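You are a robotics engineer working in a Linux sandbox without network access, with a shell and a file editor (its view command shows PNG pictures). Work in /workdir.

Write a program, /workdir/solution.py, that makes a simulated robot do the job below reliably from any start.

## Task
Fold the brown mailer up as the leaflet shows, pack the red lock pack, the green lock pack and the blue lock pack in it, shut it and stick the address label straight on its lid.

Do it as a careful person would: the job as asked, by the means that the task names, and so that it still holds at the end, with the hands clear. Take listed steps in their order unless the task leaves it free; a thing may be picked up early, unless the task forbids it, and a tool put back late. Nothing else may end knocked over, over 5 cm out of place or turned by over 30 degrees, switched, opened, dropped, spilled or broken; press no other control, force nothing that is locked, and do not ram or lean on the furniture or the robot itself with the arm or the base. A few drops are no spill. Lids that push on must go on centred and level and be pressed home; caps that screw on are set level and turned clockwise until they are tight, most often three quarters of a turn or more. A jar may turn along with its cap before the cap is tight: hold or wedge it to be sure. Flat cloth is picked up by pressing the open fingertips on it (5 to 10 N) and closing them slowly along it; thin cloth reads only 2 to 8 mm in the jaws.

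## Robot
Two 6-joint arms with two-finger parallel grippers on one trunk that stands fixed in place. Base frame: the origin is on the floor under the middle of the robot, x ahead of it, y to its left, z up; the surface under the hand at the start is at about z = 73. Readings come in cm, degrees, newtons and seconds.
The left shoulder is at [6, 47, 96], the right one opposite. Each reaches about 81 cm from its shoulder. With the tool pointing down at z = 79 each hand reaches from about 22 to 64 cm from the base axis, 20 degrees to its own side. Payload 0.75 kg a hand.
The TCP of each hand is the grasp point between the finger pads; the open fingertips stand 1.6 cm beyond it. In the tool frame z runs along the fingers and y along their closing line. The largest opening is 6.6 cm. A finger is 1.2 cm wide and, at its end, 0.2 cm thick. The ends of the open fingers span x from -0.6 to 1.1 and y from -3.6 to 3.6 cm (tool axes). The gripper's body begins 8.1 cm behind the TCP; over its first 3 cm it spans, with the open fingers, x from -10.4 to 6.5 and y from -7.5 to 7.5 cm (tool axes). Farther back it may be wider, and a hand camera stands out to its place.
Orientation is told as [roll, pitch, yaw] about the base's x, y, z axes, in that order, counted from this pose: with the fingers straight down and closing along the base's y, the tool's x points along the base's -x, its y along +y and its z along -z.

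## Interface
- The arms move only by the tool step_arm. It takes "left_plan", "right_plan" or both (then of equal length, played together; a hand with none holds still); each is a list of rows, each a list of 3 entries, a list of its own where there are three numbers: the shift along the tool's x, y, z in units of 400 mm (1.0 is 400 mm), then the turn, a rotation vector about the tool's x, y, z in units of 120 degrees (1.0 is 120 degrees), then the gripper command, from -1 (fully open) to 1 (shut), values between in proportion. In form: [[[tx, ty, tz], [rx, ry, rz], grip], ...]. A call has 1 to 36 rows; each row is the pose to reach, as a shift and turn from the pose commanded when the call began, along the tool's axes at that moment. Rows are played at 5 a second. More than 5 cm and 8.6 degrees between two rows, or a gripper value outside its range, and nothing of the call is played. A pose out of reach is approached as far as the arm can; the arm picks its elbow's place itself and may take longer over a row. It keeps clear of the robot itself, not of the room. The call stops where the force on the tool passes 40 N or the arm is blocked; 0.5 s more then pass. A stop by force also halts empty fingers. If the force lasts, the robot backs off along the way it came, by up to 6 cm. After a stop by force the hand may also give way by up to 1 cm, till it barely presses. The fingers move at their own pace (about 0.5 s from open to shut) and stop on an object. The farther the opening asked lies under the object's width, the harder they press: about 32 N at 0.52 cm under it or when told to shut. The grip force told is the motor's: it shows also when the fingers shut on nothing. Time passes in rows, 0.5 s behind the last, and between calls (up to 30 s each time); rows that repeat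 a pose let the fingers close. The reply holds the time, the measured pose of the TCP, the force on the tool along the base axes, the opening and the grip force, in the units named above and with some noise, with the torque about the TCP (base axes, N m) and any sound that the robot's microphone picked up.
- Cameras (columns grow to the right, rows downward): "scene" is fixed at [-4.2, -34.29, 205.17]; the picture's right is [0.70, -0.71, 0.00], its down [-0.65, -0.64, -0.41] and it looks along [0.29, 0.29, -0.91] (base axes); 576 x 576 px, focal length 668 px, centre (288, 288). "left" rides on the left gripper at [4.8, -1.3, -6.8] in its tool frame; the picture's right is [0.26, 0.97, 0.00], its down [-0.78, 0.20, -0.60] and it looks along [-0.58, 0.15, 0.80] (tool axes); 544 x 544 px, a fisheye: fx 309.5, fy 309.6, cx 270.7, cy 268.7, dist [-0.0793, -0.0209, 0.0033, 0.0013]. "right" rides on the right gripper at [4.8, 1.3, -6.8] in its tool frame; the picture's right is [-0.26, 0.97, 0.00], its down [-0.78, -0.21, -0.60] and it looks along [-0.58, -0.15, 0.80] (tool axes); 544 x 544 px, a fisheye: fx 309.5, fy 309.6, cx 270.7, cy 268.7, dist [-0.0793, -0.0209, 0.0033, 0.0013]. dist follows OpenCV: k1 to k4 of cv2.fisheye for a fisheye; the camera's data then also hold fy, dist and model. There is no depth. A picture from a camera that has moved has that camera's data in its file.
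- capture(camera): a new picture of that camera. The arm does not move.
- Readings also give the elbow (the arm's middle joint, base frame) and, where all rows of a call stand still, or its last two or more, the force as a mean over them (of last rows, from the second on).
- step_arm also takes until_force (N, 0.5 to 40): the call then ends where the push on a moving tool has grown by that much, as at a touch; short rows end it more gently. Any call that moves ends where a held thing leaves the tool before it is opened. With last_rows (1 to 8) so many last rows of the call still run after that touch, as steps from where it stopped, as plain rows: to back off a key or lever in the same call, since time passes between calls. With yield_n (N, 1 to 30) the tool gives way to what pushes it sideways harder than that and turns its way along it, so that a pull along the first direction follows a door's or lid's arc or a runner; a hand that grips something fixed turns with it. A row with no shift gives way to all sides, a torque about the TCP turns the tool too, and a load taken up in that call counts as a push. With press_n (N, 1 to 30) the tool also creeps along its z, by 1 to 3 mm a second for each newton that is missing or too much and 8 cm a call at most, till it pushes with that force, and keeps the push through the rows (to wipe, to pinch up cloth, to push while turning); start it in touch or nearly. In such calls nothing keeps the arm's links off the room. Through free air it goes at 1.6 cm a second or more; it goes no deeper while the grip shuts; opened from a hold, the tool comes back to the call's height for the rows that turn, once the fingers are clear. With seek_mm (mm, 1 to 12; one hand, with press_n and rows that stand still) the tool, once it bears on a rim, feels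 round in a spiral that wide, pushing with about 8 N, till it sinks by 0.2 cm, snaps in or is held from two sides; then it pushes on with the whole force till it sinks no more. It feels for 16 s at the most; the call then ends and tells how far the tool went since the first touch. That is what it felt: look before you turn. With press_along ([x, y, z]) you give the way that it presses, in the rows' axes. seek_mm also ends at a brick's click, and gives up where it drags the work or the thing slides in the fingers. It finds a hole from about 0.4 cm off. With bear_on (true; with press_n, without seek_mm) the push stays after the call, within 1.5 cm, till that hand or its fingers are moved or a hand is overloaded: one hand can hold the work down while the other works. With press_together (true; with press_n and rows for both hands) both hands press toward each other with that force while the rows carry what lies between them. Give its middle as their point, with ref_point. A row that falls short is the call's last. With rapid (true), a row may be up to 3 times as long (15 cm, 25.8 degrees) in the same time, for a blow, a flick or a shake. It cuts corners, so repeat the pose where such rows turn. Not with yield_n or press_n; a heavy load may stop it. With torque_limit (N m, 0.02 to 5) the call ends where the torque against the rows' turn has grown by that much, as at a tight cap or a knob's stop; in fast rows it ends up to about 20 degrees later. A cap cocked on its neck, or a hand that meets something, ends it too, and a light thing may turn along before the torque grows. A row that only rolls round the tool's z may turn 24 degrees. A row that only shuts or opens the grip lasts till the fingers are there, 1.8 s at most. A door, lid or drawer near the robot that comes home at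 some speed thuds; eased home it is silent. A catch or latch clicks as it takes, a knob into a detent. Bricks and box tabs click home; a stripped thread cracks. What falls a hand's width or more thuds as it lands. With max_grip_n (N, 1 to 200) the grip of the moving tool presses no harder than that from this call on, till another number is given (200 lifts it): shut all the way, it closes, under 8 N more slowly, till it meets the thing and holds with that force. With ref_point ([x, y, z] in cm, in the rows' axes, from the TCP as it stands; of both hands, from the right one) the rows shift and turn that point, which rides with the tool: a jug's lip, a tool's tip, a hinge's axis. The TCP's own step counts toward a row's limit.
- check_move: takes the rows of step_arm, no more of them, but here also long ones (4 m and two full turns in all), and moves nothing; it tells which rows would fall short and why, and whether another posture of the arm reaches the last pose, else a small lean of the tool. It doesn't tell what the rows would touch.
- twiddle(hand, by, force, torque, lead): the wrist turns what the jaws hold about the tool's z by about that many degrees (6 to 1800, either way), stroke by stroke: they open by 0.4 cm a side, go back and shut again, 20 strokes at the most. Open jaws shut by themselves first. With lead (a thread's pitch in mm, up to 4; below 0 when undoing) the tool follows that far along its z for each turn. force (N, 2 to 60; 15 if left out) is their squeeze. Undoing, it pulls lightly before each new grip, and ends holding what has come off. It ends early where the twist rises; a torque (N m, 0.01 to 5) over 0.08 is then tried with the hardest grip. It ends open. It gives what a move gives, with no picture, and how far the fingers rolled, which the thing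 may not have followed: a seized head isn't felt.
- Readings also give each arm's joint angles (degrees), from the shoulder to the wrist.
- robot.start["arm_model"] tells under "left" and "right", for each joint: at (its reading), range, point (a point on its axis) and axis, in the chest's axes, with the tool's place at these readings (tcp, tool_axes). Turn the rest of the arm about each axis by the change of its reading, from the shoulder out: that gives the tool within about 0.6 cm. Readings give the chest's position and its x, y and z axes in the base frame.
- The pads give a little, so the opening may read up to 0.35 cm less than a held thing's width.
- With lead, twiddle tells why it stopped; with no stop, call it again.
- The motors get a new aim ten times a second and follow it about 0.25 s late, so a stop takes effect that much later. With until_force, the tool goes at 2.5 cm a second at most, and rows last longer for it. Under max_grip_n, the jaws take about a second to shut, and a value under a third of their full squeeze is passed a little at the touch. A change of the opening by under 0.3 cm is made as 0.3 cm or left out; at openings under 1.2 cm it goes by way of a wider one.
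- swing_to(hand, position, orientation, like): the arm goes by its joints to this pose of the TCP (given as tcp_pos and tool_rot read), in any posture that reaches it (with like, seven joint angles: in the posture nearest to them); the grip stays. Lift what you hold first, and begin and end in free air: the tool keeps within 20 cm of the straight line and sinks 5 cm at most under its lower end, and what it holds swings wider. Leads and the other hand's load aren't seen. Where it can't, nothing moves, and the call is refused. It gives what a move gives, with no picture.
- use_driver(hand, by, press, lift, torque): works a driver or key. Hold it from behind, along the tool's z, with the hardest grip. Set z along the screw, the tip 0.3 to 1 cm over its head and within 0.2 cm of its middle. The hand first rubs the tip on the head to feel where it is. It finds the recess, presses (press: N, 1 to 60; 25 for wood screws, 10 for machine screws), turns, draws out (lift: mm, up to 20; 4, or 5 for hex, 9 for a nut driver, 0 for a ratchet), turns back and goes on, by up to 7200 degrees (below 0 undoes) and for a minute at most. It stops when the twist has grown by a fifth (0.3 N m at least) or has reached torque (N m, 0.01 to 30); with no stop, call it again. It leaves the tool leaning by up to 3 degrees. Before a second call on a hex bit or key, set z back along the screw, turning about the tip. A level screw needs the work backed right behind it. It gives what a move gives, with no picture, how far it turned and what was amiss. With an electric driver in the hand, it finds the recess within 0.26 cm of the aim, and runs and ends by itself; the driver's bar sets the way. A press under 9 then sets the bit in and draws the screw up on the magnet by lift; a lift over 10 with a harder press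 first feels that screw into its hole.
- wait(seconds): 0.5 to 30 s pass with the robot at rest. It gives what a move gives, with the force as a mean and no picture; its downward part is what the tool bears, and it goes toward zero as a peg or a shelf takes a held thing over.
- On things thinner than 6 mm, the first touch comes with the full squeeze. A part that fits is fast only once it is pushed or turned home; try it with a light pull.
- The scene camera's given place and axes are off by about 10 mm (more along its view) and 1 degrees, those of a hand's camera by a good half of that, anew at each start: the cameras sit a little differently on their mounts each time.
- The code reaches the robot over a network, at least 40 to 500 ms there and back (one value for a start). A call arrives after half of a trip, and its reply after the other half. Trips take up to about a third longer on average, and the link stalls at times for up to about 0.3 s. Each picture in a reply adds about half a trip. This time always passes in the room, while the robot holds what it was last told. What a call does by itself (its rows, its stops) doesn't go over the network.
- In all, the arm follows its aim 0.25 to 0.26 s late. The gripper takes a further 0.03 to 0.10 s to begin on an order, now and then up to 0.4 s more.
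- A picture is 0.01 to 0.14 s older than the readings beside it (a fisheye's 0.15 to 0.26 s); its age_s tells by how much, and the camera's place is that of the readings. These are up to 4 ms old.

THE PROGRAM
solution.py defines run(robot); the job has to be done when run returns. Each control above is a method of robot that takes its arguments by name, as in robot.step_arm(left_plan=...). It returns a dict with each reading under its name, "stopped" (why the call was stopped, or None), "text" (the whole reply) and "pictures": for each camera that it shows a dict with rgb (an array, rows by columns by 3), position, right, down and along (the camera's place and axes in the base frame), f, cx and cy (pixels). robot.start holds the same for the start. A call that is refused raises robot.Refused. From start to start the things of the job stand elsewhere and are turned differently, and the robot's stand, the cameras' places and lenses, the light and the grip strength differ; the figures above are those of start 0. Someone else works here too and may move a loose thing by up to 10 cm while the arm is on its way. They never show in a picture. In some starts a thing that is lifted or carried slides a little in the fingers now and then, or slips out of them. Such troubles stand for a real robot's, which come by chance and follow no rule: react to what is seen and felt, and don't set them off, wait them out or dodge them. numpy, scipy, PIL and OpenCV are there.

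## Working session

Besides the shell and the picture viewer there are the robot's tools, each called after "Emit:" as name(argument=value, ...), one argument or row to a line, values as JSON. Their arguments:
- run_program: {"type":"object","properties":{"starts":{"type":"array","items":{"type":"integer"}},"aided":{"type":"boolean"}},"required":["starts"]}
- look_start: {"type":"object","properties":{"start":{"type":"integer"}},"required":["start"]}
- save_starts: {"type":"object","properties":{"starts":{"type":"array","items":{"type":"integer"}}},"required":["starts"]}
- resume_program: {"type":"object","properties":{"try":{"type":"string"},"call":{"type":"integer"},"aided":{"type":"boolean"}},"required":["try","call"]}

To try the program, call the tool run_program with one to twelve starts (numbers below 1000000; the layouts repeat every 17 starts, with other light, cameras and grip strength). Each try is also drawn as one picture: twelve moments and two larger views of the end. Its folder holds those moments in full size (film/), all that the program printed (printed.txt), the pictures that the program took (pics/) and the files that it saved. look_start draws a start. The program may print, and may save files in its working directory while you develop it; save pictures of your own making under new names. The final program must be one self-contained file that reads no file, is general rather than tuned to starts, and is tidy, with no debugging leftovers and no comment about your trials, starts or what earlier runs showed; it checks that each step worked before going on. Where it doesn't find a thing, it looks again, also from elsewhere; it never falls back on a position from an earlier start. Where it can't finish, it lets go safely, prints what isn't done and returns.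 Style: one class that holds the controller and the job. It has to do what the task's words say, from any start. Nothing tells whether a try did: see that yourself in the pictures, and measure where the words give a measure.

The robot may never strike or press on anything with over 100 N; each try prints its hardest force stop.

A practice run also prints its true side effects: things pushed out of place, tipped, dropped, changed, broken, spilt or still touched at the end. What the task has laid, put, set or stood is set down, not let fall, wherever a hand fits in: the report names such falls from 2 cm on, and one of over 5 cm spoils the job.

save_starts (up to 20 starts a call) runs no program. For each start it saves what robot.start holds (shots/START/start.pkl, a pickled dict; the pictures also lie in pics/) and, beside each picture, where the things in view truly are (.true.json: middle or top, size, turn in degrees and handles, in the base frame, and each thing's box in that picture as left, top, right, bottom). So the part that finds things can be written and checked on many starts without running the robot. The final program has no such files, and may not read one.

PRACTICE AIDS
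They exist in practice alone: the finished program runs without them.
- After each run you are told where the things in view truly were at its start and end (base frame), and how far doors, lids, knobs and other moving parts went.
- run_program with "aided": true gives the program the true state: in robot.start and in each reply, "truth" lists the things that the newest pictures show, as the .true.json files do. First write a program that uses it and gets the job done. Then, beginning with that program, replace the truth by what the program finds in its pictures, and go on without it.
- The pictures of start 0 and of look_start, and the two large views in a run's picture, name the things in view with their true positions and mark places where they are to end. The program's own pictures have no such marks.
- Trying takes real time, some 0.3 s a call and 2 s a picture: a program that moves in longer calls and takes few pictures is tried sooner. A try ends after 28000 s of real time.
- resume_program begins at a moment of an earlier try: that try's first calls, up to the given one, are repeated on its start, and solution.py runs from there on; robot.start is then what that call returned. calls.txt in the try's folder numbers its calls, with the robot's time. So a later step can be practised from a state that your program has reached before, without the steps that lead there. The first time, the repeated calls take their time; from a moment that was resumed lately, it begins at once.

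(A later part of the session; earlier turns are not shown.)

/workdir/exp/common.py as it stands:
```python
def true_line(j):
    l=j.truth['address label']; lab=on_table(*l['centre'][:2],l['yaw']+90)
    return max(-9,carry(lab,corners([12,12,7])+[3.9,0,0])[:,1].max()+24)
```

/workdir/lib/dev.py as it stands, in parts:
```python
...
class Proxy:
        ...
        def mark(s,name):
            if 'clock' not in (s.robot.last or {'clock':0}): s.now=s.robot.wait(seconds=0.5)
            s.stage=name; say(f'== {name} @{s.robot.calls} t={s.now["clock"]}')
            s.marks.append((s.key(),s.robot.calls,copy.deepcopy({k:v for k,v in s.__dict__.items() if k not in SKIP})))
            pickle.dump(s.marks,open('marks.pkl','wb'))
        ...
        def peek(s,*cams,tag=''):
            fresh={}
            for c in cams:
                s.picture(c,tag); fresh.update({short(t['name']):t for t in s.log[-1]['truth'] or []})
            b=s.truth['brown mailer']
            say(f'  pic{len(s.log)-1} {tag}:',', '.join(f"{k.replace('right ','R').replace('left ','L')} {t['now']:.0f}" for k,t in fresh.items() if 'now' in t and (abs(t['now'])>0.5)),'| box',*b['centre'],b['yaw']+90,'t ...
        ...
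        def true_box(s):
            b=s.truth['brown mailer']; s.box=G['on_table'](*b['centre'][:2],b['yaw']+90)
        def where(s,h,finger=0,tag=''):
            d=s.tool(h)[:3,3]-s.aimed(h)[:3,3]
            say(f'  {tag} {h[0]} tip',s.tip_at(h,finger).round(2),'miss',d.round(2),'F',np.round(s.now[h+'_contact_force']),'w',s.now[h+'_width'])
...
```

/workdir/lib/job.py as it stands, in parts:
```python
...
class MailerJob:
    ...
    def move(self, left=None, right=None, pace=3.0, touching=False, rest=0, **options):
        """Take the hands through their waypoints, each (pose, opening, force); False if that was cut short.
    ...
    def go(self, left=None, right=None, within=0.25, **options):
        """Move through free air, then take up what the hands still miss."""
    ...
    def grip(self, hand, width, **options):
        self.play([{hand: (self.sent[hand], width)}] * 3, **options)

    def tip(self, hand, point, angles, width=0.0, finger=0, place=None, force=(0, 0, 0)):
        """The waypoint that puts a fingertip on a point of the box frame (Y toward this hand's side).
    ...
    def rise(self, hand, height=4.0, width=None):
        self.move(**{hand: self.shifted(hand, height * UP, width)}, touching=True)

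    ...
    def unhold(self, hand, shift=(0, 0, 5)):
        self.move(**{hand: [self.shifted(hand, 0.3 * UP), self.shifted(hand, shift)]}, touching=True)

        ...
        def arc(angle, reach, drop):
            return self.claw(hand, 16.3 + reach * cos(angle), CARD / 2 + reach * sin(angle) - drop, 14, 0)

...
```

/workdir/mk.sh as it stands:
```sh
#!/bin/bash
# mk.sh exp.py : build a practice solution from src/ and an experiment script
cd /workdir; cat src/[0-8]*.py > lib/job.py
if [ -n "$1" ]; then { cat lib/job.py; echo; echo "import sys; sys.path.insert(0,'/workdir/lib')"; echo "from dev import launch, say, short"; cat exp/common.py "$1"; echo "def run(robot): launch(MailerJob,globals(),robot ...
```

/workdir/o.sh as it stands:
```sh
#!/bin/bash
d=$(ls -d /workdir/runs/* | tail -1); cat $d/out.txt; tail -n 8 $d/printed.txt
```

Emit:
resume_program(
  try="062_start4",
  call=254,
  aided=true,
)

```text
start 4: the program ran to its end; ended at 634 s after 25 calls; force stops 0; side effects: order box is still touched; order box left inner is still touched; picture: runs/065_start4/film.png
truly, at the start (base frame, cm): brown mailer middle [28.7, -3.6, 73.1], turned -103.0 degrees; red lock pack middle [26.3, 26.7, 74.0], turned -96.0 degrees; brown mailer inside top [29.1, -3.6, 73.3], turned -103.0 degrees; green lock pack middle [37.5, 25.1, 74.0], turned 89.0 degrees; blue lock pack middle [45.9, 14.7, 74.0], turned -88.0 degrees; address label middle [49.5, -35.0, 80.5], turned -111.0 degrees; brown mailer left inner wall middle [33.1, 15.4, 73.1], turned to 0.0 degrees (shut 90.0, open 0.0); brown mailer left wall top middle [32.3, 12.0, 73.1], turned to 0.0 degrees (shut 90.0, open 0.0); brown mailer left back ear middle [40.0, 5.7, 73.1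], turned to 0.0 degrees (shut 90.0, open 0.0); brown mailer left outer wall middle [31.5, 8.6, 73.1], turned to -0.0 degrees (shut 90.0, open 0.0); brown mailer right back ear middle [34.7, -16.9, 73.1], turned to 0.0 degrees (shut 90.0, open 0.0); brown mailer left lid wing middle [48.6, 2.6, 73.1], turned to 0.0 degrees (shut 90.0, open 0.0); brown mailer right outer wall middle [25.8, -15.7, 73.1], turned to -0.0 degrees (shut 90.0, open 0.0); brown mailer right wall top middle [25.0, -19.1, 73.1], turned to 0.0 degrees (shut 90.0, open 0.0); brown mailer back wall middle [37.5, -5.6, 73.1], turned to -0.0 degrees (shut 90.0, open 0.0); brown mailer right inner wall middle [24.3, -22.5, 73.1], turned to 0.0 degrees (shut 90.0, open 0.0)
truly, at the end (base frame, cm): brown mailer middle [38.6, 2.8, 73.1], turned -89.0 degrees; red lock pack middle [55.7, 18.9, 76.0], turned 180.0 degrees; brown mailer inside top [39.0, 2.8, 73.3], turned -89.0 degrees; green lock pack middle [55.7, 19.8, 74.0], turned -179.0 degrees; blue lock pack middle [56.9, 27.0, 74.0], turned 0.0 degrees; address label middle [49.5, -35.0, 80.5], turned -111.0 degrees; brown mailer left outer wall middle [38.5, 12.1, 76.3], turned to 89.0 degrees (shut 90.0, open 0.0); brown mailer left inner wall middle [38.5, 10.9, 76.5], turned to 88.0 degrees (shut 90.0, open 0.0); brown mailer left front ear middle [35.2, 11.7, 76.1], turned to 89.5 degrees (shut 90.0, open 0.0); brown mailer left wall top middle [38.5, 11.9, 79.5], turned to 80.3 degrees (shut 90.0, open 0.0); brown mailer right front ear middle [32.3, -8.9, 76.2], turned to -11.2 degrees (shut 90.0, open 0.0); brown mailer front wall middle [32.7, 2.7, 76.3], turned to 90.9 degrees (shut 90.0, open 0.0); brown mailer right outer wall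 middle [38.7, -9.7, 73.2], turned to 0.3 degrees (shut 90.0, open 0.0); brown mailer right wall top middle [38.7, -13.2, 73.2], turned to 0.8 degrees (shut 90.0, open 0.0); brown mailer back wall middle [44.7, 2.8, 76.3], turned to 85.3 degrees (shut 90.0, open 0.0); brown mailer left lid wing middle [48.0, 13.4, 84.3], turned to 8.1 degrees (shut 90.0, open 0.0)
truly, parts that move: brown mailer left inner wall turns from 90 (shut) to 0 (open) degrees: 0 at the start, 0 to 95.3 on the way, 88 at the end; brown mailer left wall top turns from 90 (shut) to 0 (open) degrees: 0 at the start, 0 to 94.5 on the way, 80.3 at the end; brown mailer left back ear turns from 90 (shut) to 0 (open) degrees: 0 at the start, 0 to 0 on the way, 0 at the end; brown mailer left outer wall turns from 90 (shut) to 0 (open) degrees: -0 at the start, -0 to 90.4 on the way, 89 at the end; brown mailer right back ear turns from 90 (shut) to 0 (open) degrees: 0 at the start, -42.4 to 0 on the way, -42.4 at the end; brown mailer left lid wing turns from 90 (shut) to 0 (open) degrees: 0 at the start, 0 to 8.1 on the way, 8.1 at the end; brown mailer right outer wall turns from 90 (shut) to 0 (open) degrees: -0 at the start, -0 to 0.3 on the way, 0.3 at the end; brown mailer right wall top turns from 90 (shut) to 0 (open) degrees: 0 at the start, 0 to 0.9 on the way, 0.8 at the end
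```

```bash
cd /workdir && ./o.sh; python3 lib/view.py - "range(len(L))" 6 240
```

```text
resumed 0.03 062_start4 up
  [6.9 6.7] l tip [-0.5   7.22  6.64] miss [ 0.29  0.3  -0.07] F [-7.  9.  7.] w 6.6
  pic0 : Linner 35, Ltop 59, front 91, Rfront ear -11, Louter 90, Lfront ear 90, back 82, Rtop 1, Lwing 8 | box 38.4 2.8 73.1 0.0 tilt 0
  [6.7 6.6] l tip [-0.53  6.95  6.51] miss [ 0.26  0.23 -0.08] F [ 3. -1.  5.] w 0.44
  pic1 : Linner 36, Ltop 65, Louter 85, Lfront ear 89, front 92, Rfront ear -11, Rtop 1, back 82, Lwing 8, Rback ear -42, lid -31 | box 38.4 2.8 73.1 0.0 tilt 0
  [5.9 6.3] l tip [-0.5   6.14  6.18] miss [ 0.29  0.26 -0.11] F [-4. 10.  4.] w 0.48
  pic2 : Linner 34, Ltop 70, Louter 86, front 92, Rfront ear -11, Lfront ear 89, back 82, Rtop 1, Lwing 8, lid -31, Rback ear -42 | box 38.4 2.8 73.1 0.0 tilt 0
  [5.7 6.2] l tip [-0.57  5.8   6.08] miss [ 0.23  0.09 -0.11] F [ 4. -6. -3.] w 6.6
  pic3 : Ltop 72, Linner 34, Louter 85, front 92, Rfront ear -11, Lfront ear 89, Rtop 1, Lwing 8, back 83 | box 38.4 2.8 73.1 0.0 tilt 0
  [5.4 5.6] l tip [-0.63  5.68  5.54] miss [ 0.15  0.28 -0.05] F [ 6. -8. -3.] w 6.6
  pic4 : Ltop 76, Linner 34, Louter 87, Lfront ear 89, front 91, Rfront ear -11, Rtop 1, Lwing 8, back 83 | box 38.4 2.8 73.1 0.0 tilt 0
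== over @265 t=620.0
  [5.3 4.8] l tip [-0.67  5.49  4.66] miss [ 0.12  0.19 -0.13] F [-5.  9.  4.] w 4.62
  pic5 : Ltop 80, Linner 41, Louter 87, Lfront ear 89, front 91, Rfront ear -11, Rtop 1, back 83, Lwing 8 | box 38.4 2.8 73.1 0.0 tilt 0
  [5.9 3.6] l tip [-0.78  5.91  3.55] miss [ 0.02  0.02 -0.04] F [-4.  7.  5.] w 3.71
  pic6 : Linner 50, Ltop 87, Louter 88, Lfront ear 90, Rfront ear -11, front 91, back 84, Rtop 1, Lwing 8 | box 38.5 2.8 73.1 1.0 tilt 0
  [7.1 2.4] l tip [-0.73  7.13  2.26] miss [ 0.08  0.   -0.14] F [ 1. -3.  5.] w 2.35
  pic7 : Linner 67, Louter 89, Lfront ear 90, Ltop 94, Rfront ear -11, front 91, back 85, Rtop 1, Lwing 8, Rback ear -42 | box 38.6 2.8 73.1 1.0 tilt 0
  [8.3 1.8] l tip [-0.68  7.6   2.22] miss [ 0.11 -0.4   0.41] F [ 1. -4. 14.] w 1.77
  pic8 : Linner 88, Louter 90, Lfront ear 90, Ltop 80, Rfront ear -11, front 91, Rtop 1, back 85, Lwing 8, Rback ear -42 | box 38.6 2.8 73.1 1.0 tilt 0
   l tip [-0.68  7.72  2.23] miss [ 0.11 -0.36  0.42] F [ 0. -3. 15.] w 1.6
  pic9 : Linner 93, Louter 90, Lfront ear 90, Ltop 76, Rfront ear -11, front 91, Rtop 1, back 85, Lwing 8, Rback ear -42 | box 38.6 2.8 73.1 1.0 tilt 0
== pinched @277 t=631.9
  pic10 : Louter 89, Linner 88, Lfront ear 90, Ltop 80, Rfront ear -11, front 91, Rtop 1, back 85, Lwing 8 | box 38.6 2.8 73.1 1.0 tilt 0
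end @279 t=633.4
```

View /workdir/tmp/a.png

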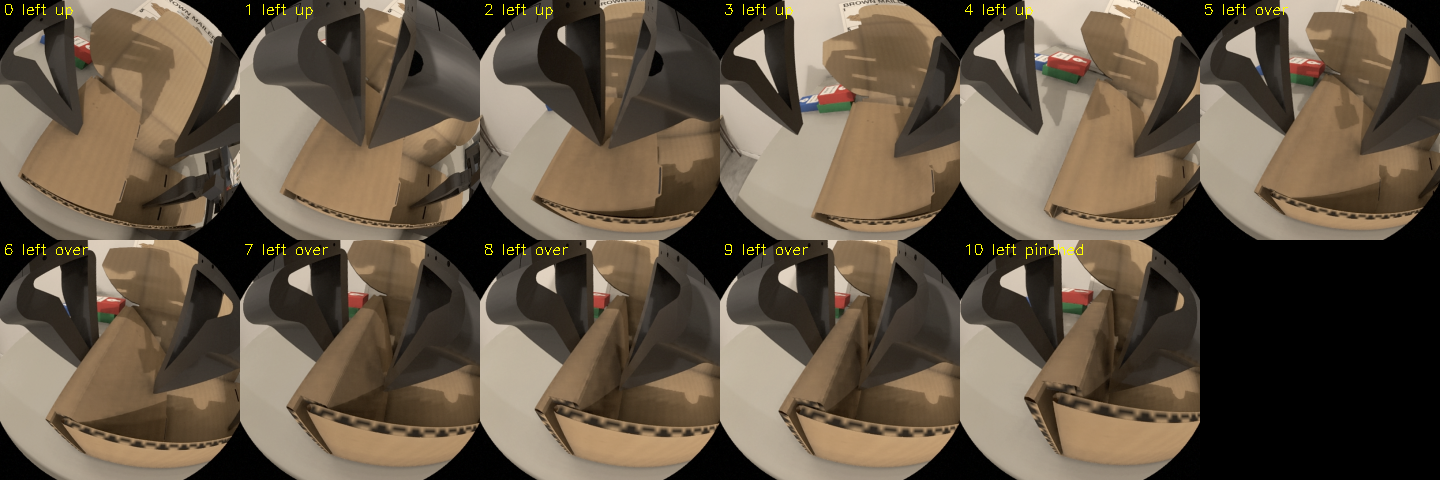

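```bash
cd /workdir
cat > exp/e33.py <<'EOF'
def CL(j,h,y,z,lean,w,f,F=(0,0,0)): return j.tip(h,[-0.8,y,z],[lean,np.interp(lean,[0,25],[-14,-8]),0],w,f,force=F)
def script(j):
    h='left'; o='right'
    j.grip(h,3.2)
    j.move(**{h:CL(j,h,8.8,1.0,0,3.2,0)},pace=0.6,touching=True,rest=1); j.where(h,1); j.peek(h)
    for k in range(3):
        j.move(**{h:CL(j,h,8.9,1.3,0,0,0)},pace=0.1,touching=True,rest=3); j.where(h,1); say(j.now['left_grasp_force']); j.peek(h)
        j.move(**{h:CL(j,h,8.9,1.0,0,2.4,0)},pace=0.3,touching=True,rest=1)
    j.grip(h,5); j.peek(h); j.rise(h,9); j.peek(h); j.mark('rolled')
EOF
./mk.sh exp/e33.py
```

```text
(no output)
```

Emit:
resume_program(
  try="065_start4",
  call=277,
  aided=true,
)

```text
start 4: the program ran to its end; ended at 651 s after 17 calls; force stops 0; side effects: order box is still touched; picture: runs/066_start4/film.png
truly, at the start (base frame, cm): brown mailer middle [28.7, -3.6, 73.1], turned -103.0 degrees; red lock pack middle [26.3, 26.7, 74.0], turned -96.0 degrees; brown mailer inside top [29.1, -3.6, 73.3], turned -103.0 degrees; green lock pack middle [37.5, 25.1, 74.0], turned 89.0 degrees; blue lock pack middle [45.9, 14.7, 74.0], turned -88.0 degrees; address label middle [49.5, -35.0, 80.5], turned -111.0 degrees; brown mailer left inner wall middle [33.1, 15.4, 73.1], turned to 0.0 degrees (shut 90.0, open 0.0); brown mailer left wall top middle [32.3, 12.0, 73.1], turned to 0.0 degrees (shut 90.0, open 0.0); brown mailer left back ear middle [40.0, 5.7, 73.1], turned to 0.0 degrees (shut 90.0, open 0.0); brown mailer left outer wall middle [31.5, 8.6, 73.1], turned to -0.0 degrees (shut 90.0, open 0.0); brown mailer right back ear middle [34.7, -16.9, 73.1], turned to 0.0 degrees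 (shut 90.0, open 0.0); brown mailer left lid wing middle [48.6, 2.6, 73.1], turned to 0.0 degrees (shut 90.0, open 0.0); brown mailer right outer wall middle [25.8, -15.7, 73.1], turned to -0.0 degrees (shut 90.0, open 0.0); brown mailer right wall top middle [25.0, -19.1, 73.1], turned to 0.0 degrees (shut 90.0, open 0.0); brown mailer back wall middle [37.5, -5.6, 73.1], turned to -0.0 degrees (shut 90.0, open 0.0); brown mailer right inner wall middle [24.3, -22.5, 73.1], turned to 0.0 degrees (shut 90.0, open 0.0)
truly, at the end (base frame, cm): brown mailer middle [38.2, 3.0, 73.1], turned -88.0 degrees; red lock pack middle [55.7, 18.9, 76.0], turned 180.0 degrees; brown mailer inside top [38.6, 3.0, 73.3], turned -88.0 degrees; green lock pack middle [55.7, 19.8, 74.0], turned -179.0 degrees; blue lock pack middle [56.9, 27.0, 74.0], turned 0.0 degrees; address label middle [49.5, -35.0, 80.5], turned -111.0 degrees; brown mailer left wall top middle [37.9, 12.0, 79.5], turned to 77.1 degrees (shut 90.0, open 0.0); brown mailer right front ear middle [32.2, -8.7, 76.2], turned to -11.2 degrees (shut 90.0, open 0.0); brown mailer front wall middle [32.4, 2.8, 76.3], turned to 90.8 degrees (shut 90.0, open 0.0); brown mailer right outer wall middle [38.6, -9.5, 73.2], turned to 0.7 degrees (shut 90.0, open 0.0); brown mailer left inner wall middle [37.9, 11.7, 76.5], turned to 102.1 degrees (shut 90.0, open 0.0); brown mailer left outer wall middle [37.9, 12.4, 76.3], turned to 89.7 degrees (shut 90.0, open 0.0); brown mailer left front ear middle [34.7, 11.9, 76.1], turned to 89.5 degrees (shut 90.0, open 0.0); brown mailer left lid wing middle [47.5, 13.8, 84.3], turned to 8.2 degrees (shut 90.0, open 0.0); brown mailer right wall top middle [38.7, -13.0, 73.2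], turned to 0.7 degrees (shut 90.0, open 0.0); brown mailer back wall middle [44.4, 3.2, 76.3], turned to 85.0 degrees (shut 90.0, open 0.0)
truly, parts that move: brown mailer left inner wall turns from 90 (shut) to 0 (open) degrees: 0 at the start, 0 to 109.2 on the way, 102.1 at the end; brown mailer left wall top turns from 90 (shut) to 0 (open) degrees: 0 at the start, 0 to 94.5 on the way, 77.1 at the end; brown mailer left back ear turns from 90 (shut) to 0 (open) degrees: 0 at the start, 0 to 0 on the way, 0 at the end; brown mailer left outer wall turns from 90 (shut) to 0 (open) degrees: -0 at the start, -0 to 90.4 on the way, 89.7 at the end; brown mailer right back ear turns from 90 (shut) to 0 (open) degrees: 0 at the start, -42.4 to 0 on the way, -42.4 at the end; brown mailer left lid wing turns from 90 (shut) to 0 (open) degrees: 0 at the start, 0 to 8.2 on the way, 8.2 at the end; brown mailer right outer wall turns from 90 (shut) to 0 (open) degrees: -0 at the start, -0 to 0.9 on the way, 0.7 at the end; brown mailer right wall top turns from 90 (shut) to 0 (open) degrees: 0 at the start, 0 to 0.9 on the way, 0.7 at the end
```

```bash
cd /workdir && ./o.sh; python3 lib/view.py - "range(len(L))" 3 420
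```

```text
resumed 0.01 065_start4 pinched
   l tip [-0.76  7.23  0.71] miss [ 0.05  0.13 -0.28] F [-4.  6.  4.] w 3.23
  pic0 : Louter 89, Linner 87, Lfront ear 90, Ltop 81, Rfront ear -11, front 91, Rtop 1, back 85, Rback ear -42 | box 38.6 2.8 73.1 1.0 tilt 0
   l tip [-0.97  8.61  0.84] miss [-0.16  0.2  -0.45] F [  8. -11.  -2.] w 0.82
32.6
  pic1 : Louter 90, Linner 109, Lfront ear 90, Ltop 71, Rfront ear -11, front 91, Rtop 1, back 85, Rback ear -42, Lwing 8, Rinner 24 | box 38.4 2.8 73.2 1.0 tilt 0
   l tip [-1.03  8.69  0.82] miss [-0.22  0.28 -0.47] F [ 6. -8. -9.] w 0.82
32.8
  pic2 : Louter 90, Linner 104, Lfront ear 90, Ltop 77, Rfront ear -11, front 91, Rtop 1, back 85, Rback ear -42, Lwing 8, Rinner 24 | box 38.3 2.9 73.2 1.0 tilt 0
   l tip [-1.05  8.81  0.55] miss [-0.24  0.4  -0.74] F [  7. -10. -10.] w 0.82
32.6
  pic3 : Louter 90, Linner 103, Lfront ear 90, Ltop 77, Rfront ear -11, front 91, Router 1, Rtop 1, back 85, Rback ear -42, Rinner 24, Lwing 8, lid -32 | box 38.2 3.1 73.3 2.0 tilt 1
  pic4 : Louter 90, Linner 102, Lfront ear 90, Ltop 77, Rfront ear -11, front 91, Router 1, Rtop 1, back 85, Rback ear -42 | box 38.2 3.0 73.1 2.0 tilt 0
  pic5 : Ltop 77, Rfront ear -11, front 91, Router 1, Linner 102, Louter 90, Lfront ear 90, Lwing 8, Rtop 1, back 85 | box 38.2 3.0 73.1 2.0 tilt 0
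== rolled @294 t=651.3
end @294 t=651.3
```

View /workdir/tmp/a.png

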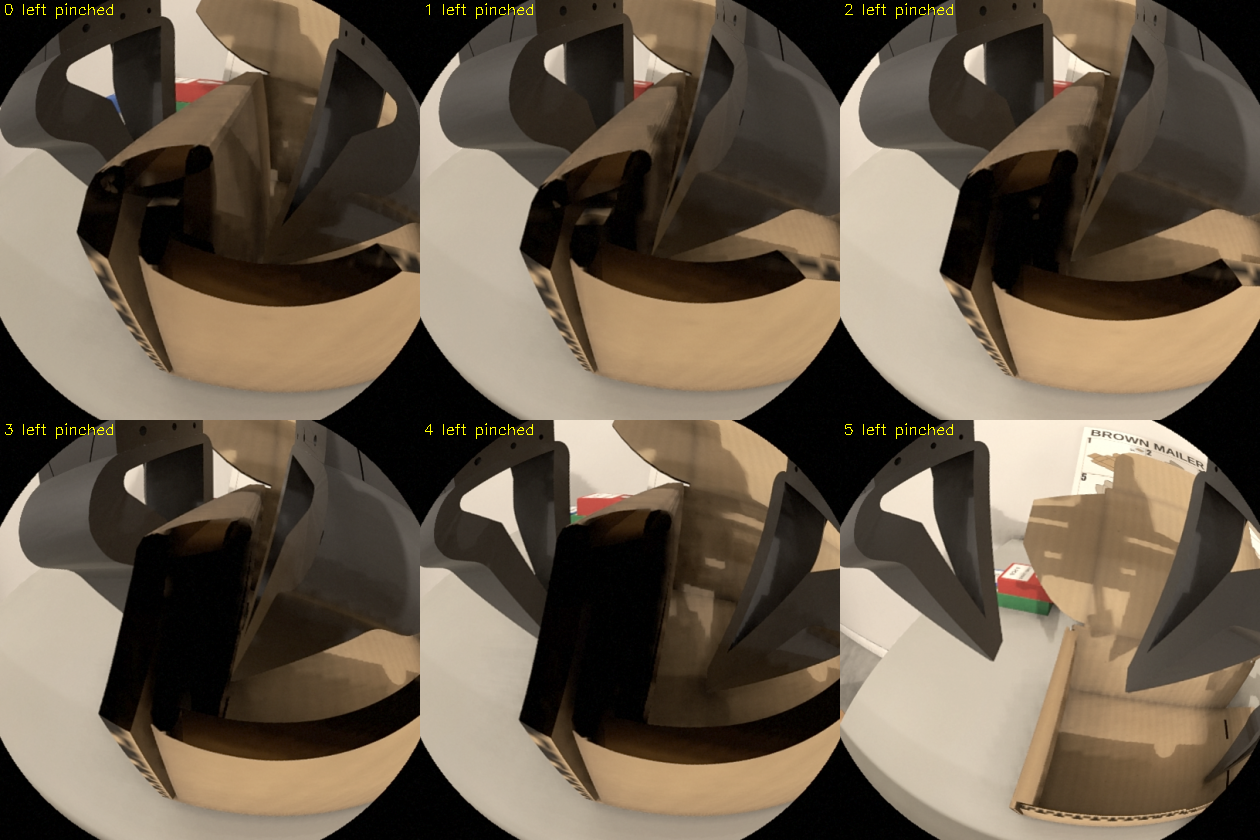

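```bash
cd /workdir && cat > exp/e34.py <<'EOF'
def script(j):
    h='left'; o='right'
    j.true_box()
    def P(z,F=0,x=0.5,w=5.5): return j.tip(h,[x,9.0,z],[10,0,-90],w,force=(0,0,-F))
    j.go(**{h:[P(11),P(7.8)]}); j.peek(h)
    for F in (0,8,16,24,32):
        j.move(**{h:P(6.6,F)},pace=0.5,touching=True,rest=2); j.where(h); j.peek(h)
    j.unhold(h); j.peek(h); j.mark('pressed')
EOF
./mk.sh exp/e34.py
```

```text
(no output)
```

Emit:
resume_program(
  try="066_start4",
  call=294,
  aided=true,
)

```text
start 4: the program ran to its end; ended at 674 s after 17 calls; force stops 0; side effects: order box is still touched; picture: runs/067_start4/film.png
truly, at the start (base frame, cm): brown mailer middle [28.7, -3.6, 73.1], turned -103.0 degrees; red lock pack middle [26.3, 26.7, 74.0], turned -96.0 degrees; brown mailer inside top [29.1, -3.6, 73.3], turned -103.0 degrees; green lock pack middle [37.5, 25.1, 74.0], turned 89.0 degrees; blue lock pack middle [45.9, 14.7, 74.0], turned -88.0 degrees; address label middle [49.5, -35.0, 80.5], turned -111.0 degrees; brown mailer left inner wall middle [33.1, 15.4, 73.1], turned to 0.0 degrees (shut 90.0, open 0.0); brown mailer left wall top middle [32.3, 12.0, 73.1], turned to 0.0 degrees (shut 90.0, open 0.0); brown mailer left back ear middle [40.0, 5.7, 73.1], turned to 0.0 degrees (shut 90.0, open 0.0); brown mailer left outer wall middle [31.5, 8.6, 73.1], turned to -0.0 degrees (shut 90.0, open 0.0); brown mailer right back ear middle [34.7, -16.9, 73.1], turned to 0.0 degrees (shut 90.0, open 0.0); brown mailer left lid wing middle [48.6, 2.6, 73.1], turned to 0.0 degrees (shut 90.0, open 0.0); brown mailer right outer wall middle [25.8, -15.7, 73.1], turned to -0.0 degrees (shut 90.0, open 0.0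); brown mailer right wall top middle [25.0, -19.1, 73.1], turned to 0.0 degrees (shut 90.0, open 0.0); brown mailer back wall middle [37.5, -5.6, 73.1], turned to -0.0 degrees (shut 90.0, open 0.0); brown mailer right inner wall middle [24.3, -22.5, 73.1], turned to 0.0 degrees (shut 90.0, open 0.0)
truly, at the end (base frame, cm): brown mailer middle [38.2, 3.0, 73.1], turned -88.0 degrees; brown mailer inside top [38.6, 3.0, 73.3], turned -88.0 degrees; address label middle [49.5, -35.0, 80.5], turned -111.0 degrees; brown mailer right front ear middle [32.2, -8.8, 76.2], turned to -11.3 degrees (shut 90.0, open 0.0); brown mailer front wall middle [32.3, 2.8, 76.3], turned to 90.7 degrees (shut 90.0, open 0.0); brown mailer left wall top middle [37.8, 12.0, 79.5], turned to 81.0 degrees (shut 90.0, open 0.0); brown mailer right outer wall middle [38.6, -9.5, 73.2], turned to 0.7 degrees (shut 90.0, open 0.0); brown mailer left lid wing middle [46.9, 13.8, 84.5], turned to 8.2 degrees (shut 90.0, open 0.0); brown mailer left inner wall middle [37.9, 11.7, 76.5], turned to 98.3 degrees (shut 90.0, open 0.0); brown mailer left outer wall middle [37.8, 12.4, 76.3], turned to 89.6 degrees (shut 90.0, open 0.0); brown mailer right wall top middle [38.7, -13.0, 73.2], turned to 0.6 degrees (shut 90.0, open 0.0); brown mailer back wall middle [44.2, 3.2, 76.3], turned to 87.9 degrees (shut 90.0, open 0.0); brown mailer lid middle [47.5, 3.3, 84.2], turned to -31.6 degrees (shut 90.0, open 0.0); brown mailer right back ear middle [46.3, -7.6, 76.1], turned to -42.3 degrees (shut 90.0, open 0.0); brown mailer right inner wall middle [38.8, -16.1, 74.6], turned to 23.8 degrees (shut 90.0, open 0.0); brown mailer right lid wing middle [47.9, -7.2, 84.3], turned to 0.1 degrees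 (shut 90.0, open 0.0)
truly, parts that move: brown mailer left inner wall turns from 90 (shut) to 0 (open) degrees: 0 at the start, 0 to 109.2 on the way, 98.3 at the end; brown mailer left wall top turns from 90 (shut) to 0 (open) degrees: 0 at the start, 0 to 81 on the way, 81 at the end; brown mailer left back ear turns from 90 (shut) to 0 (open) degrees: 0 at the start, 0 to 89.5 on the way, 89.5 at the end; brown mailer left outer wall turns from 90 (shut) to 0 (open) degrees: -0 at the start, -0 to 90.3 on the way, 89.6 at the end; brown mailer right back ear turns from 90 (shut) to 0 (open) degrees: 0 at the start, -42.4 to 0 on the way, -42.3 at the end; brown mailer left lid wing turns from 90 (shut) to 0 (open) degrees: 0 at the start, 0 to 8.2 on the way, 8.2 at the end; brown mailer right outer wall turns from 90 (shut) to 0 (open) degrees: -0 at the start, -0 to 0.9 on the way, 0.7 at the end; brown mailer right wall top turns from 90 (shut) to 0 (open) degrees: 0 at the start, 0 to 0.8 on the way, 0.6 at the end
```

```bash
cd /workdir && ./o.sh; python3 lib/view.py - "[0,2,5,6]" 4 380; grep -i -l click runs/06*/calls.txt; tail -5 runs/066_start4/calls.txt
```

```text
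resumed 0.03 066_start4 rolled
  pic0 : Ltop 77, Rfront ear -11, Linner 102, Louter 90, front 91, Lback ear 90, Router 1, Lwing 8, Rtop 1, back 85, Rback ear -42, Rinner 24 | box 38.2 3.0 73.1 2.0 tilt 0
   l tip [0.4  9.08 6.42] miss [-0.09  0.08 -0.18] F [ 1. -1.  4.] w 5.3
  pic1 : Ltop 78, Linner 101, Louter 90, Rfront ear -11, Lback ear 90, front 91, Router 1, Lwing 8, Rtop 1, back 85, Rback ear -42, Rinner 24 | box 38.2 3.0 73.1 2.0 tilt 0
   !301 [662.0] heard: click, click
   l tip [0.41 9.08 6.38] miss [-0.09  0.08 -0.22] F [ 4. -4. 14.] w 5.3
  pic2 : Ltop 81, Linner 99, Louter 90, Rfront ear -11, Lback ear 90, front 91, Router 1, Lwing 8, Rtop 1, back 88, Rback ear -42, lid -32 | box 38.2 3.0 73.1 2.0 tilt 0
   l tip [0.47 9.15 6.36] miss [-0.03  0.15 -0.24] F [ 3. -3. 17.] w 5.51
  pic3 : Ltop 81, Linner 98, Louter 90, Rfront ear -11, Lback ear 90, front 91, Router 1, Lwing 8, Rtop 1, back 88, Rback ear -42, lid -32 | box 38.2 3.0 73.1 2.0 tilt 0
   l tip [0.46 9.17 6.35] miss [-0.04  0.17 -0.25] F [ 6. -5. 25.] w 5.54
  pic4 : Ltop 81, Linner 98, Louter 90, Rfront ear -11, Lback ear 90, front 91, Router 1, Lwing 8, Rtop 1, back 88, Rback ear -42, lid -32 | box 38.2 3.0 73.1 2.0 tilt 0
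   l tip [0.46 9.17 6.34] miss [-0.04  0.17 -0.26] F [ 3. -3. 32.] w 5.54
  pic5 : Ltop 81, Linner 98, Louter 90, Rfront ear -11, Lback ear 90, front 91, Router 1, Lwing 8, Rtop 1, back 88, Rback ear -42, lid -32 | box 38.2 3.0 73.1 2.0 tilt 0
  pic6 : Rfront ear -11, front 91, Ltop 81, Router 1, Lwing 8, Linner 98, Louter 90, Rtop 1, back 88, lid -32, Rback ear -42, Rinner 24 | box 38.2 3.0 73.1 2.0 tilt 0
== pressed @311 t=673.5
end @311 t=673.5
290 647.8 s step_arm
291 648.1 s capture
292 649.6 s step_arm
293 649.9 s capture
294 651.3 s wait
```

View /workdir/tmp/a.png

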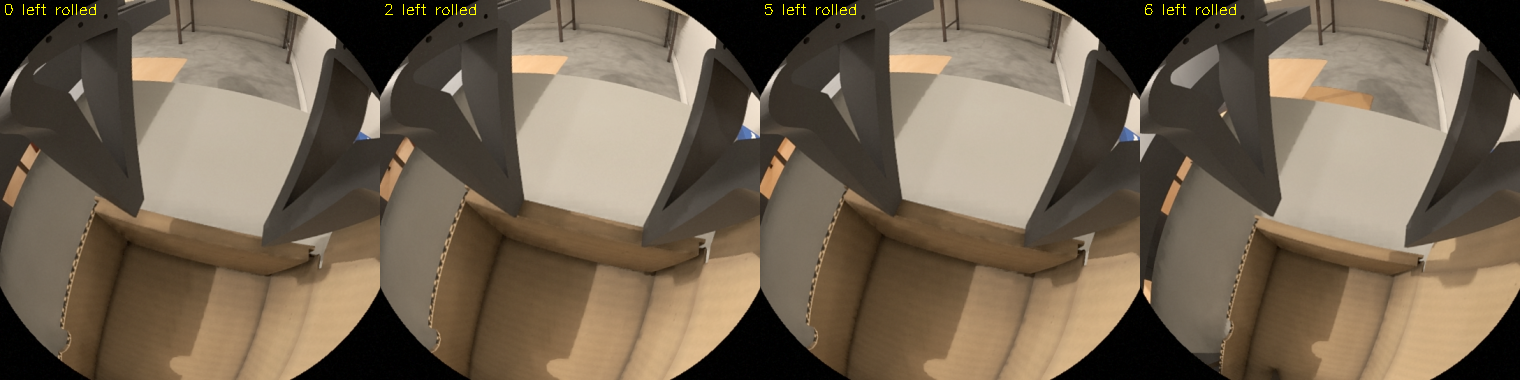

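```bash
cd /workdir
cat lib/chk.py; cat tmp/p9.py; cat tmp/p11.py; cat exp/e25.py exp/e26.py exp/e27.py exp/e21.py exp/e18.py
```

```text
"""Offline reach and clearance checks."""
import sys; sys.path.insert(0,'/workdir/lib')
import numpy as np, importlib, job, dev, view
from job import *
np.set_printoptions(precision=1,suppress=True,linewidth=200)
def make(x=28,y=-4.5,yaw=0,run=26):
    j=dev.offline(MailerJob,view.log(run)[0]); j.box=on_table(x,y,yaw); j.fold=dict.fromkeys(NAMES,0.0); j.line=y; return j
def panel_points(j):
    g=np.argwhere(j.panel_map[::6,::6]>=0); idx=j.panel_map[::6,::6][g[:,0],g[:,1]].astype(int)
    return idx,np.c_[g*6/20-32,np.full(len(g),0.15)]
def hulls(w): return [ConvexHull(b).equations for b in MailerJob.hand_blocks(w)]
BN=['f+','s+','f-','s-','rail','fish','d405','wrist']
def clear(j,pose,w,fold,box=None,limit=1.0):
    idx,P=panel_points(j); W=j.placed(j.panel_poses(j.box if box is None else box,fold),idx,P); T=carry(inverse(pose),W); out={}
    for n,H in zip(BN,hulls(w)):
        d=(T@H[:,:3].T+H[:,3]).max(1)-0.15
        for k in np.unique(idx[d<limit]):
            out[f"{n}:{NAMES[k].replace('right ','R').replace('left ','L')}"]=round(float(d[idx==k].min()),1)
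    return out
def hand_gap(a,wa,b,wb):
    pts=[]
    for B in MailerJob.hand_blocks(wa):
        s=np.linspace(0,1,6)[:,None,None,None]; pts.append((B[:,None]*s+B[None]*(1-s)).reshape(-1,3))
    T=carry(inverse(b)@a,np.concatenate(pts))
    return min((T@H[:,:3].T+H[:,3]).max(1).min() for H in hulls(wb))
def path(j,hand,steps,other=None,limit=0.8,q=None):
    """steps: (label, waypoint, fold)"""
    last=j.home(hand)[0]
    if q is None: q=j.solve(hand,last,np.array([45,15,85,0,80,45.0]))
    for label,(pose,w,*_),fold in steps:
        q=j.solve(hand,pose)
        last=pose; d,a=apart(j.forward(hand,q),pose)
        B=np.concatenate(j.hand_blocks(w)); P=carry(pose,B)
        plat=np.maximum(P[:,0]-18,P[:,2]-83.7).min()
        print(f"{label:>8} reach {d+a/5:.1f} q {q.round().astype(int)} table {P[B[:,2]<0,2].min()-73:.1f} plat {plat:.1f} xmax {P[:,0].max():.0f}",
              f"hands {hand_gap(pose,w,other[0],other[1]):.1f}" if other else '',clear(j,pose,w,{**j.fold,**fold},limit=limit))
    return q
_C={}
def cloud(j,folds,skip=()):
    idx,P=panel_points(j); keep=~np.isin(idx,[NAMES.index(n) for n in skip])
    W=np.concatenate([j.placed(j.panel_poses(j.box,{**j.fold,**f}),idx[keep],P[keep]) for f in folds])
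    return W[W[:,2]>73.6]
def gap(W,pose,w):
    w=round(w,1)
    if w not in _C: _C[w]=hulls(w)
    T=carry(inverse(pose),W); T=T[(np.abs(T[:,1])<11)&(T[:,2]<4)&(T[:,0]<9)]
    return min((T@H[:,:3].T+H[:,3]).max(1).min() for H in _C[w])-0.15 if len(T) else 9
def low(pose,w):
    B=np.concatenate(MailerJob.hand_blocks(w)); return carry(pose,B[B[:,2]<0])[:,2].min()-73
import sys; sys.path.insert(0,'/workdir/lib')
from chk import *
j=make(37.8,1)
j.fold.update({'front':89,'back':93,'lid':-30,'left wing':8,'left front ear':-20,'right front ear':-20,'left back ear':-43,'right back ear':-43,'left inner':22,'right inner':22})
for h in ('left','right'):
  o=OTHER[h]; hold=j.tip(o,[-1.2,14,0.3],[10,0,-90],4.8); path(j,o,[('clamp',hold,{})])
  for w in ('front','back'):
    n=f'{h} {w} ear'; r=j.fold[n]; print(n)
    path(j,h,[(f'{a}',j.ear_push(h,w,a,l),{n:max(a,r)}) for a,l in ((r-25,5),(r-25,0),(-20,0),(15,0),(50,0),(90,0),(120,0),(145,0))],hold,limit=0.3)
    j.fold[n]=80
import sys; sys.path.insert(0,'/workdir/lib')
from chk import *
exec(open('/workdir/exp/side.py').read())
j=make(38.5,2.5)
j.fold.update({'front':89,'back':90,'lid':-30,'left wing':8,'left front ear':85,'right front ear':73,'left back ear':85,'right back ear':73,'right inner':22})
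h='left';o='right'
O=j.tip(o,[-2.3,4.5,0.3],[15,3,-90],3.5,1)
import chk
old=chk.clear
chk.clear=lambda *a,**k:{n:v for n,v in old(*a,**k).items() if not n.endswith(('Linner','Louter','Ltop','base'))}
path(j,o,[('O',O,{})])
path(j,h,[(f'{p[0]:.0f},{p[1]:.0f}',CL(j,h,*p),{}) for P in side_path() for p in P[::2]+P[-1:]*(len(P)%2==0)],O,limit=1.2)
def overbend(j,hand,at,sign,goal,hold):
    angle=goal
    for k in range(5):
        j.move(**{hand:at(angle)},pace=1,touching=True)
        x,_,z=j.tip_at(hand,-1); got=np.degrees(np.arctan2(z-CARD/2,sign*x-5.9)); say('  cmd',round(angle),'got',round(got,1),j.now[hand+'_contact_force'])
        if got>goal-1.5: break
        angle=min(goal+18,angle+goal-got)
    j.peek(hand,OTHER[hand]); j.now=j.robot.wait(seconds=hold); j.peek(hand,OTHER[hand])
    return angle
def fork2(j,angle,x,y=7,z=0,w=OPEN):
    return j.tip('left', j.spot('back', angle, [x,y,z]), [np.interp(angle,[100,128],[58,44]), 0, np.interp(angle, [0, 36, 130], [0, 40, 85])], w, finger=-1)
def script(j):
    if j.stage=='front0':
        j.hold('left',(2.5,2.5),(26,5,-78),15)
        rest = j.fold['front']
        drop = min(1.3, 6.3 * sin(rest) - 0.6)
        j.go(right=[j.front_hook(rest, 7.0, down, OPEN) for down in (-4, drop + 0.7 * sin(rest))])
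        j.play([{'right': (j.sent['right'], 3.0)}], max_grip_n=4)
        width = j.now['right_width']
        reach = 7.1 - (OPEN - width) / 2
        way = [j.front_hook(angle, reach, drop - 0.6 * max(0, sin(angle) - sin(rest)), width) for angle in np.arange(rest + 2, 58, 5)]
        j.move(right=[(pose, 3.0, force) for pose, _, force in way], pace=0.8, touching=True)
        j.move(right=[j.front_hook(angle, 5.0, width=3.0) for angle in np.linspace(72, 140, 8)], pace=1.0, touching=True, max_grip_n=200)
        a=overbend(j,'right',lambda a:j.front_hook(a,5.0,width=3.0),-1,146,30)
        j.move(right=[j.front_hook(angle, 5.0, width=3.0) for angle in np.linspace(a, 70, 7)] + [j.front_hook(70, 5, -6, 3.0)], pace=1.5, touching=True)
        j.peek('right')
        j.fold['front']=88
        j.unhold('left',(0,4,10)); j.park(); j.look(loose={'front':15,'back':5,'left front ear':15,'right front ear':15}); j.mark('front')
    if j.stage=='front':
        j.clamp('right'); rest=j.fold['back']; x=18.2
        j.go(left=[j.fork(rest, [x, 17, z]) for z in (2, -2.0)])
        way = [j.fork(rest, [x, 8.5, -2.0])]+[fork2(j,a,x) for a in np.linspace(max(30,rest+5),130,12)]
        j.move(left=way, pace=1.2, touching=True); j.peek('left','scene')
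        j.move(left=[fork2(j,132,14,w=5.5),fork2(j,135,11.2,w=4.0)], pace=1.0, touching=True); j.where('left',-1); j.peek('left','scene')
        j.move(left=fork2(j,142,11.2,w=2.4), pace=1.0, touching=True); j.where('left',-1); j.peek('left','scene')
        a=overbend(j,'left',lambda a:fork2(j,a,11.2,w=2.4),1,146,10); j.peek('scene')
        j.move(left=[fork2(j,138,11.2,w=4),fork2(j,125,12.5,w=5.5),fork2(j,110,16)]+[fork2(j,b,17) for b in (100,90,80,72)]+[fork2(j,72,17,18)],pace=2,touching=True); j.peek('scene','left')
        j.fold['back']=88
        j.unhold('right'); j.park(); j.look(loose={'back':15,'left wing':8,'lid':4,'front':5,'left back ear':15,'right back ear':15}); j.mark('back')
def script(j):
    if j.stage=='front':
        j.fold['left front ear']=j.fold['right front ear']=-20
        j.clamp('right'); j.set_back_wall(); j.peek('left')
        j.fold['left back ear']=j.fold['right back ear']=-15
        j.unhold('right'); j.park(); j.look(loose={'back':8,'left wing':8,'lid':8,'front':5,'left back ear':15,'right back ear':15,'left front ear':8,'right front ear':8}); j.peek('scene'); j.mark('back')
def script(j):
    if j.stage=='back':
        for h in SIDE: j.open_side(h)
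        j.mark('caught')
    if j.stage=='caught':
        for h in SIDE:
            j.clamp(OTHER[h],(-1.2,14.0),4.8); j.sweep_ear(h,'front'); j.sweep_ear(h,'back'); j.unhold(OTHER[h],(0,0,12)); j.park()
            j.look(loose={f'{h} front ear':15,f'{h} back ear':15,'front':5,'back':5,'lid':5,'left inner':4,'right inner':4}); j.mark(h+' ears')
def script(j):
    S={h:(1,18.5) for h in SIDE}
    if j.stage=='wing':
        j.clamp('right'); j.swing_back_wall(95); j.unhold('right'); j.park(); j.look(loose={'back':15,'left wing':8,'lid':4}); j.mark('half')
    if j.stage=='half':
        j.bring(37.5,S); j.look(loose={'back':10}); j.mark('half2')
    if j.stage=='half2':
        for k in range(4):
            peak=j.fold['front']+j.roll_up('right',j.box@frame(turn([0,0,-90])),(3.2,12.2),6.3,40,pitch=12,gap=0.4)
            j.fold['front']=max(j.fold['front'],0.5*(peak-13)); j.park('right'); j.look(loose={'front':8,'back':5})
            if j.fold['front']>11: break
        j.mark('front0')
    if j.stage=='front0':
        j.hold('left',(2.5,2.5),(26,5,-78),15); j.sweep_front_wall(150); j.unhold('left',(0,4,10)); j.park(); j.look(loose={'front':15,'back':5}); j.peek('scene'); j.mark('front'); assert j.fold['front']>60
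    if j.stage=='front':
        j.clamp('right'); j.swing_back_wall(153); j.unhold('right'); j.park(); j.look(loose={'back':15,'left wing':8,'lid':4,'front':5}); j.mark('back')
def script(j):
    V=j.calibrate(); say(j.see_packs([v for v in V if v['hand']=='left'])); j.mark('cal')
    j.leftmost=max(p[1,3] for p in j.packs.values()); j.line=min(1,j.leftmost-19.5); say('line',j.line)
    j.find_packs(); j.make_room(j.work_zones(j.line)); j.park(); j.look(); j.mark('room')
    j.bring(27.7,{h:(9,12) for h in SIDE}); j.mark('placed')
    j.open_wing(); j.mark('wing')
    j.swing_back_wall(72,((0.2,5),(0,0,-90))); j.look(loose={'back':15,'left wing':8,'lid':4}); j.peek('scene'); j.mark('half')
```

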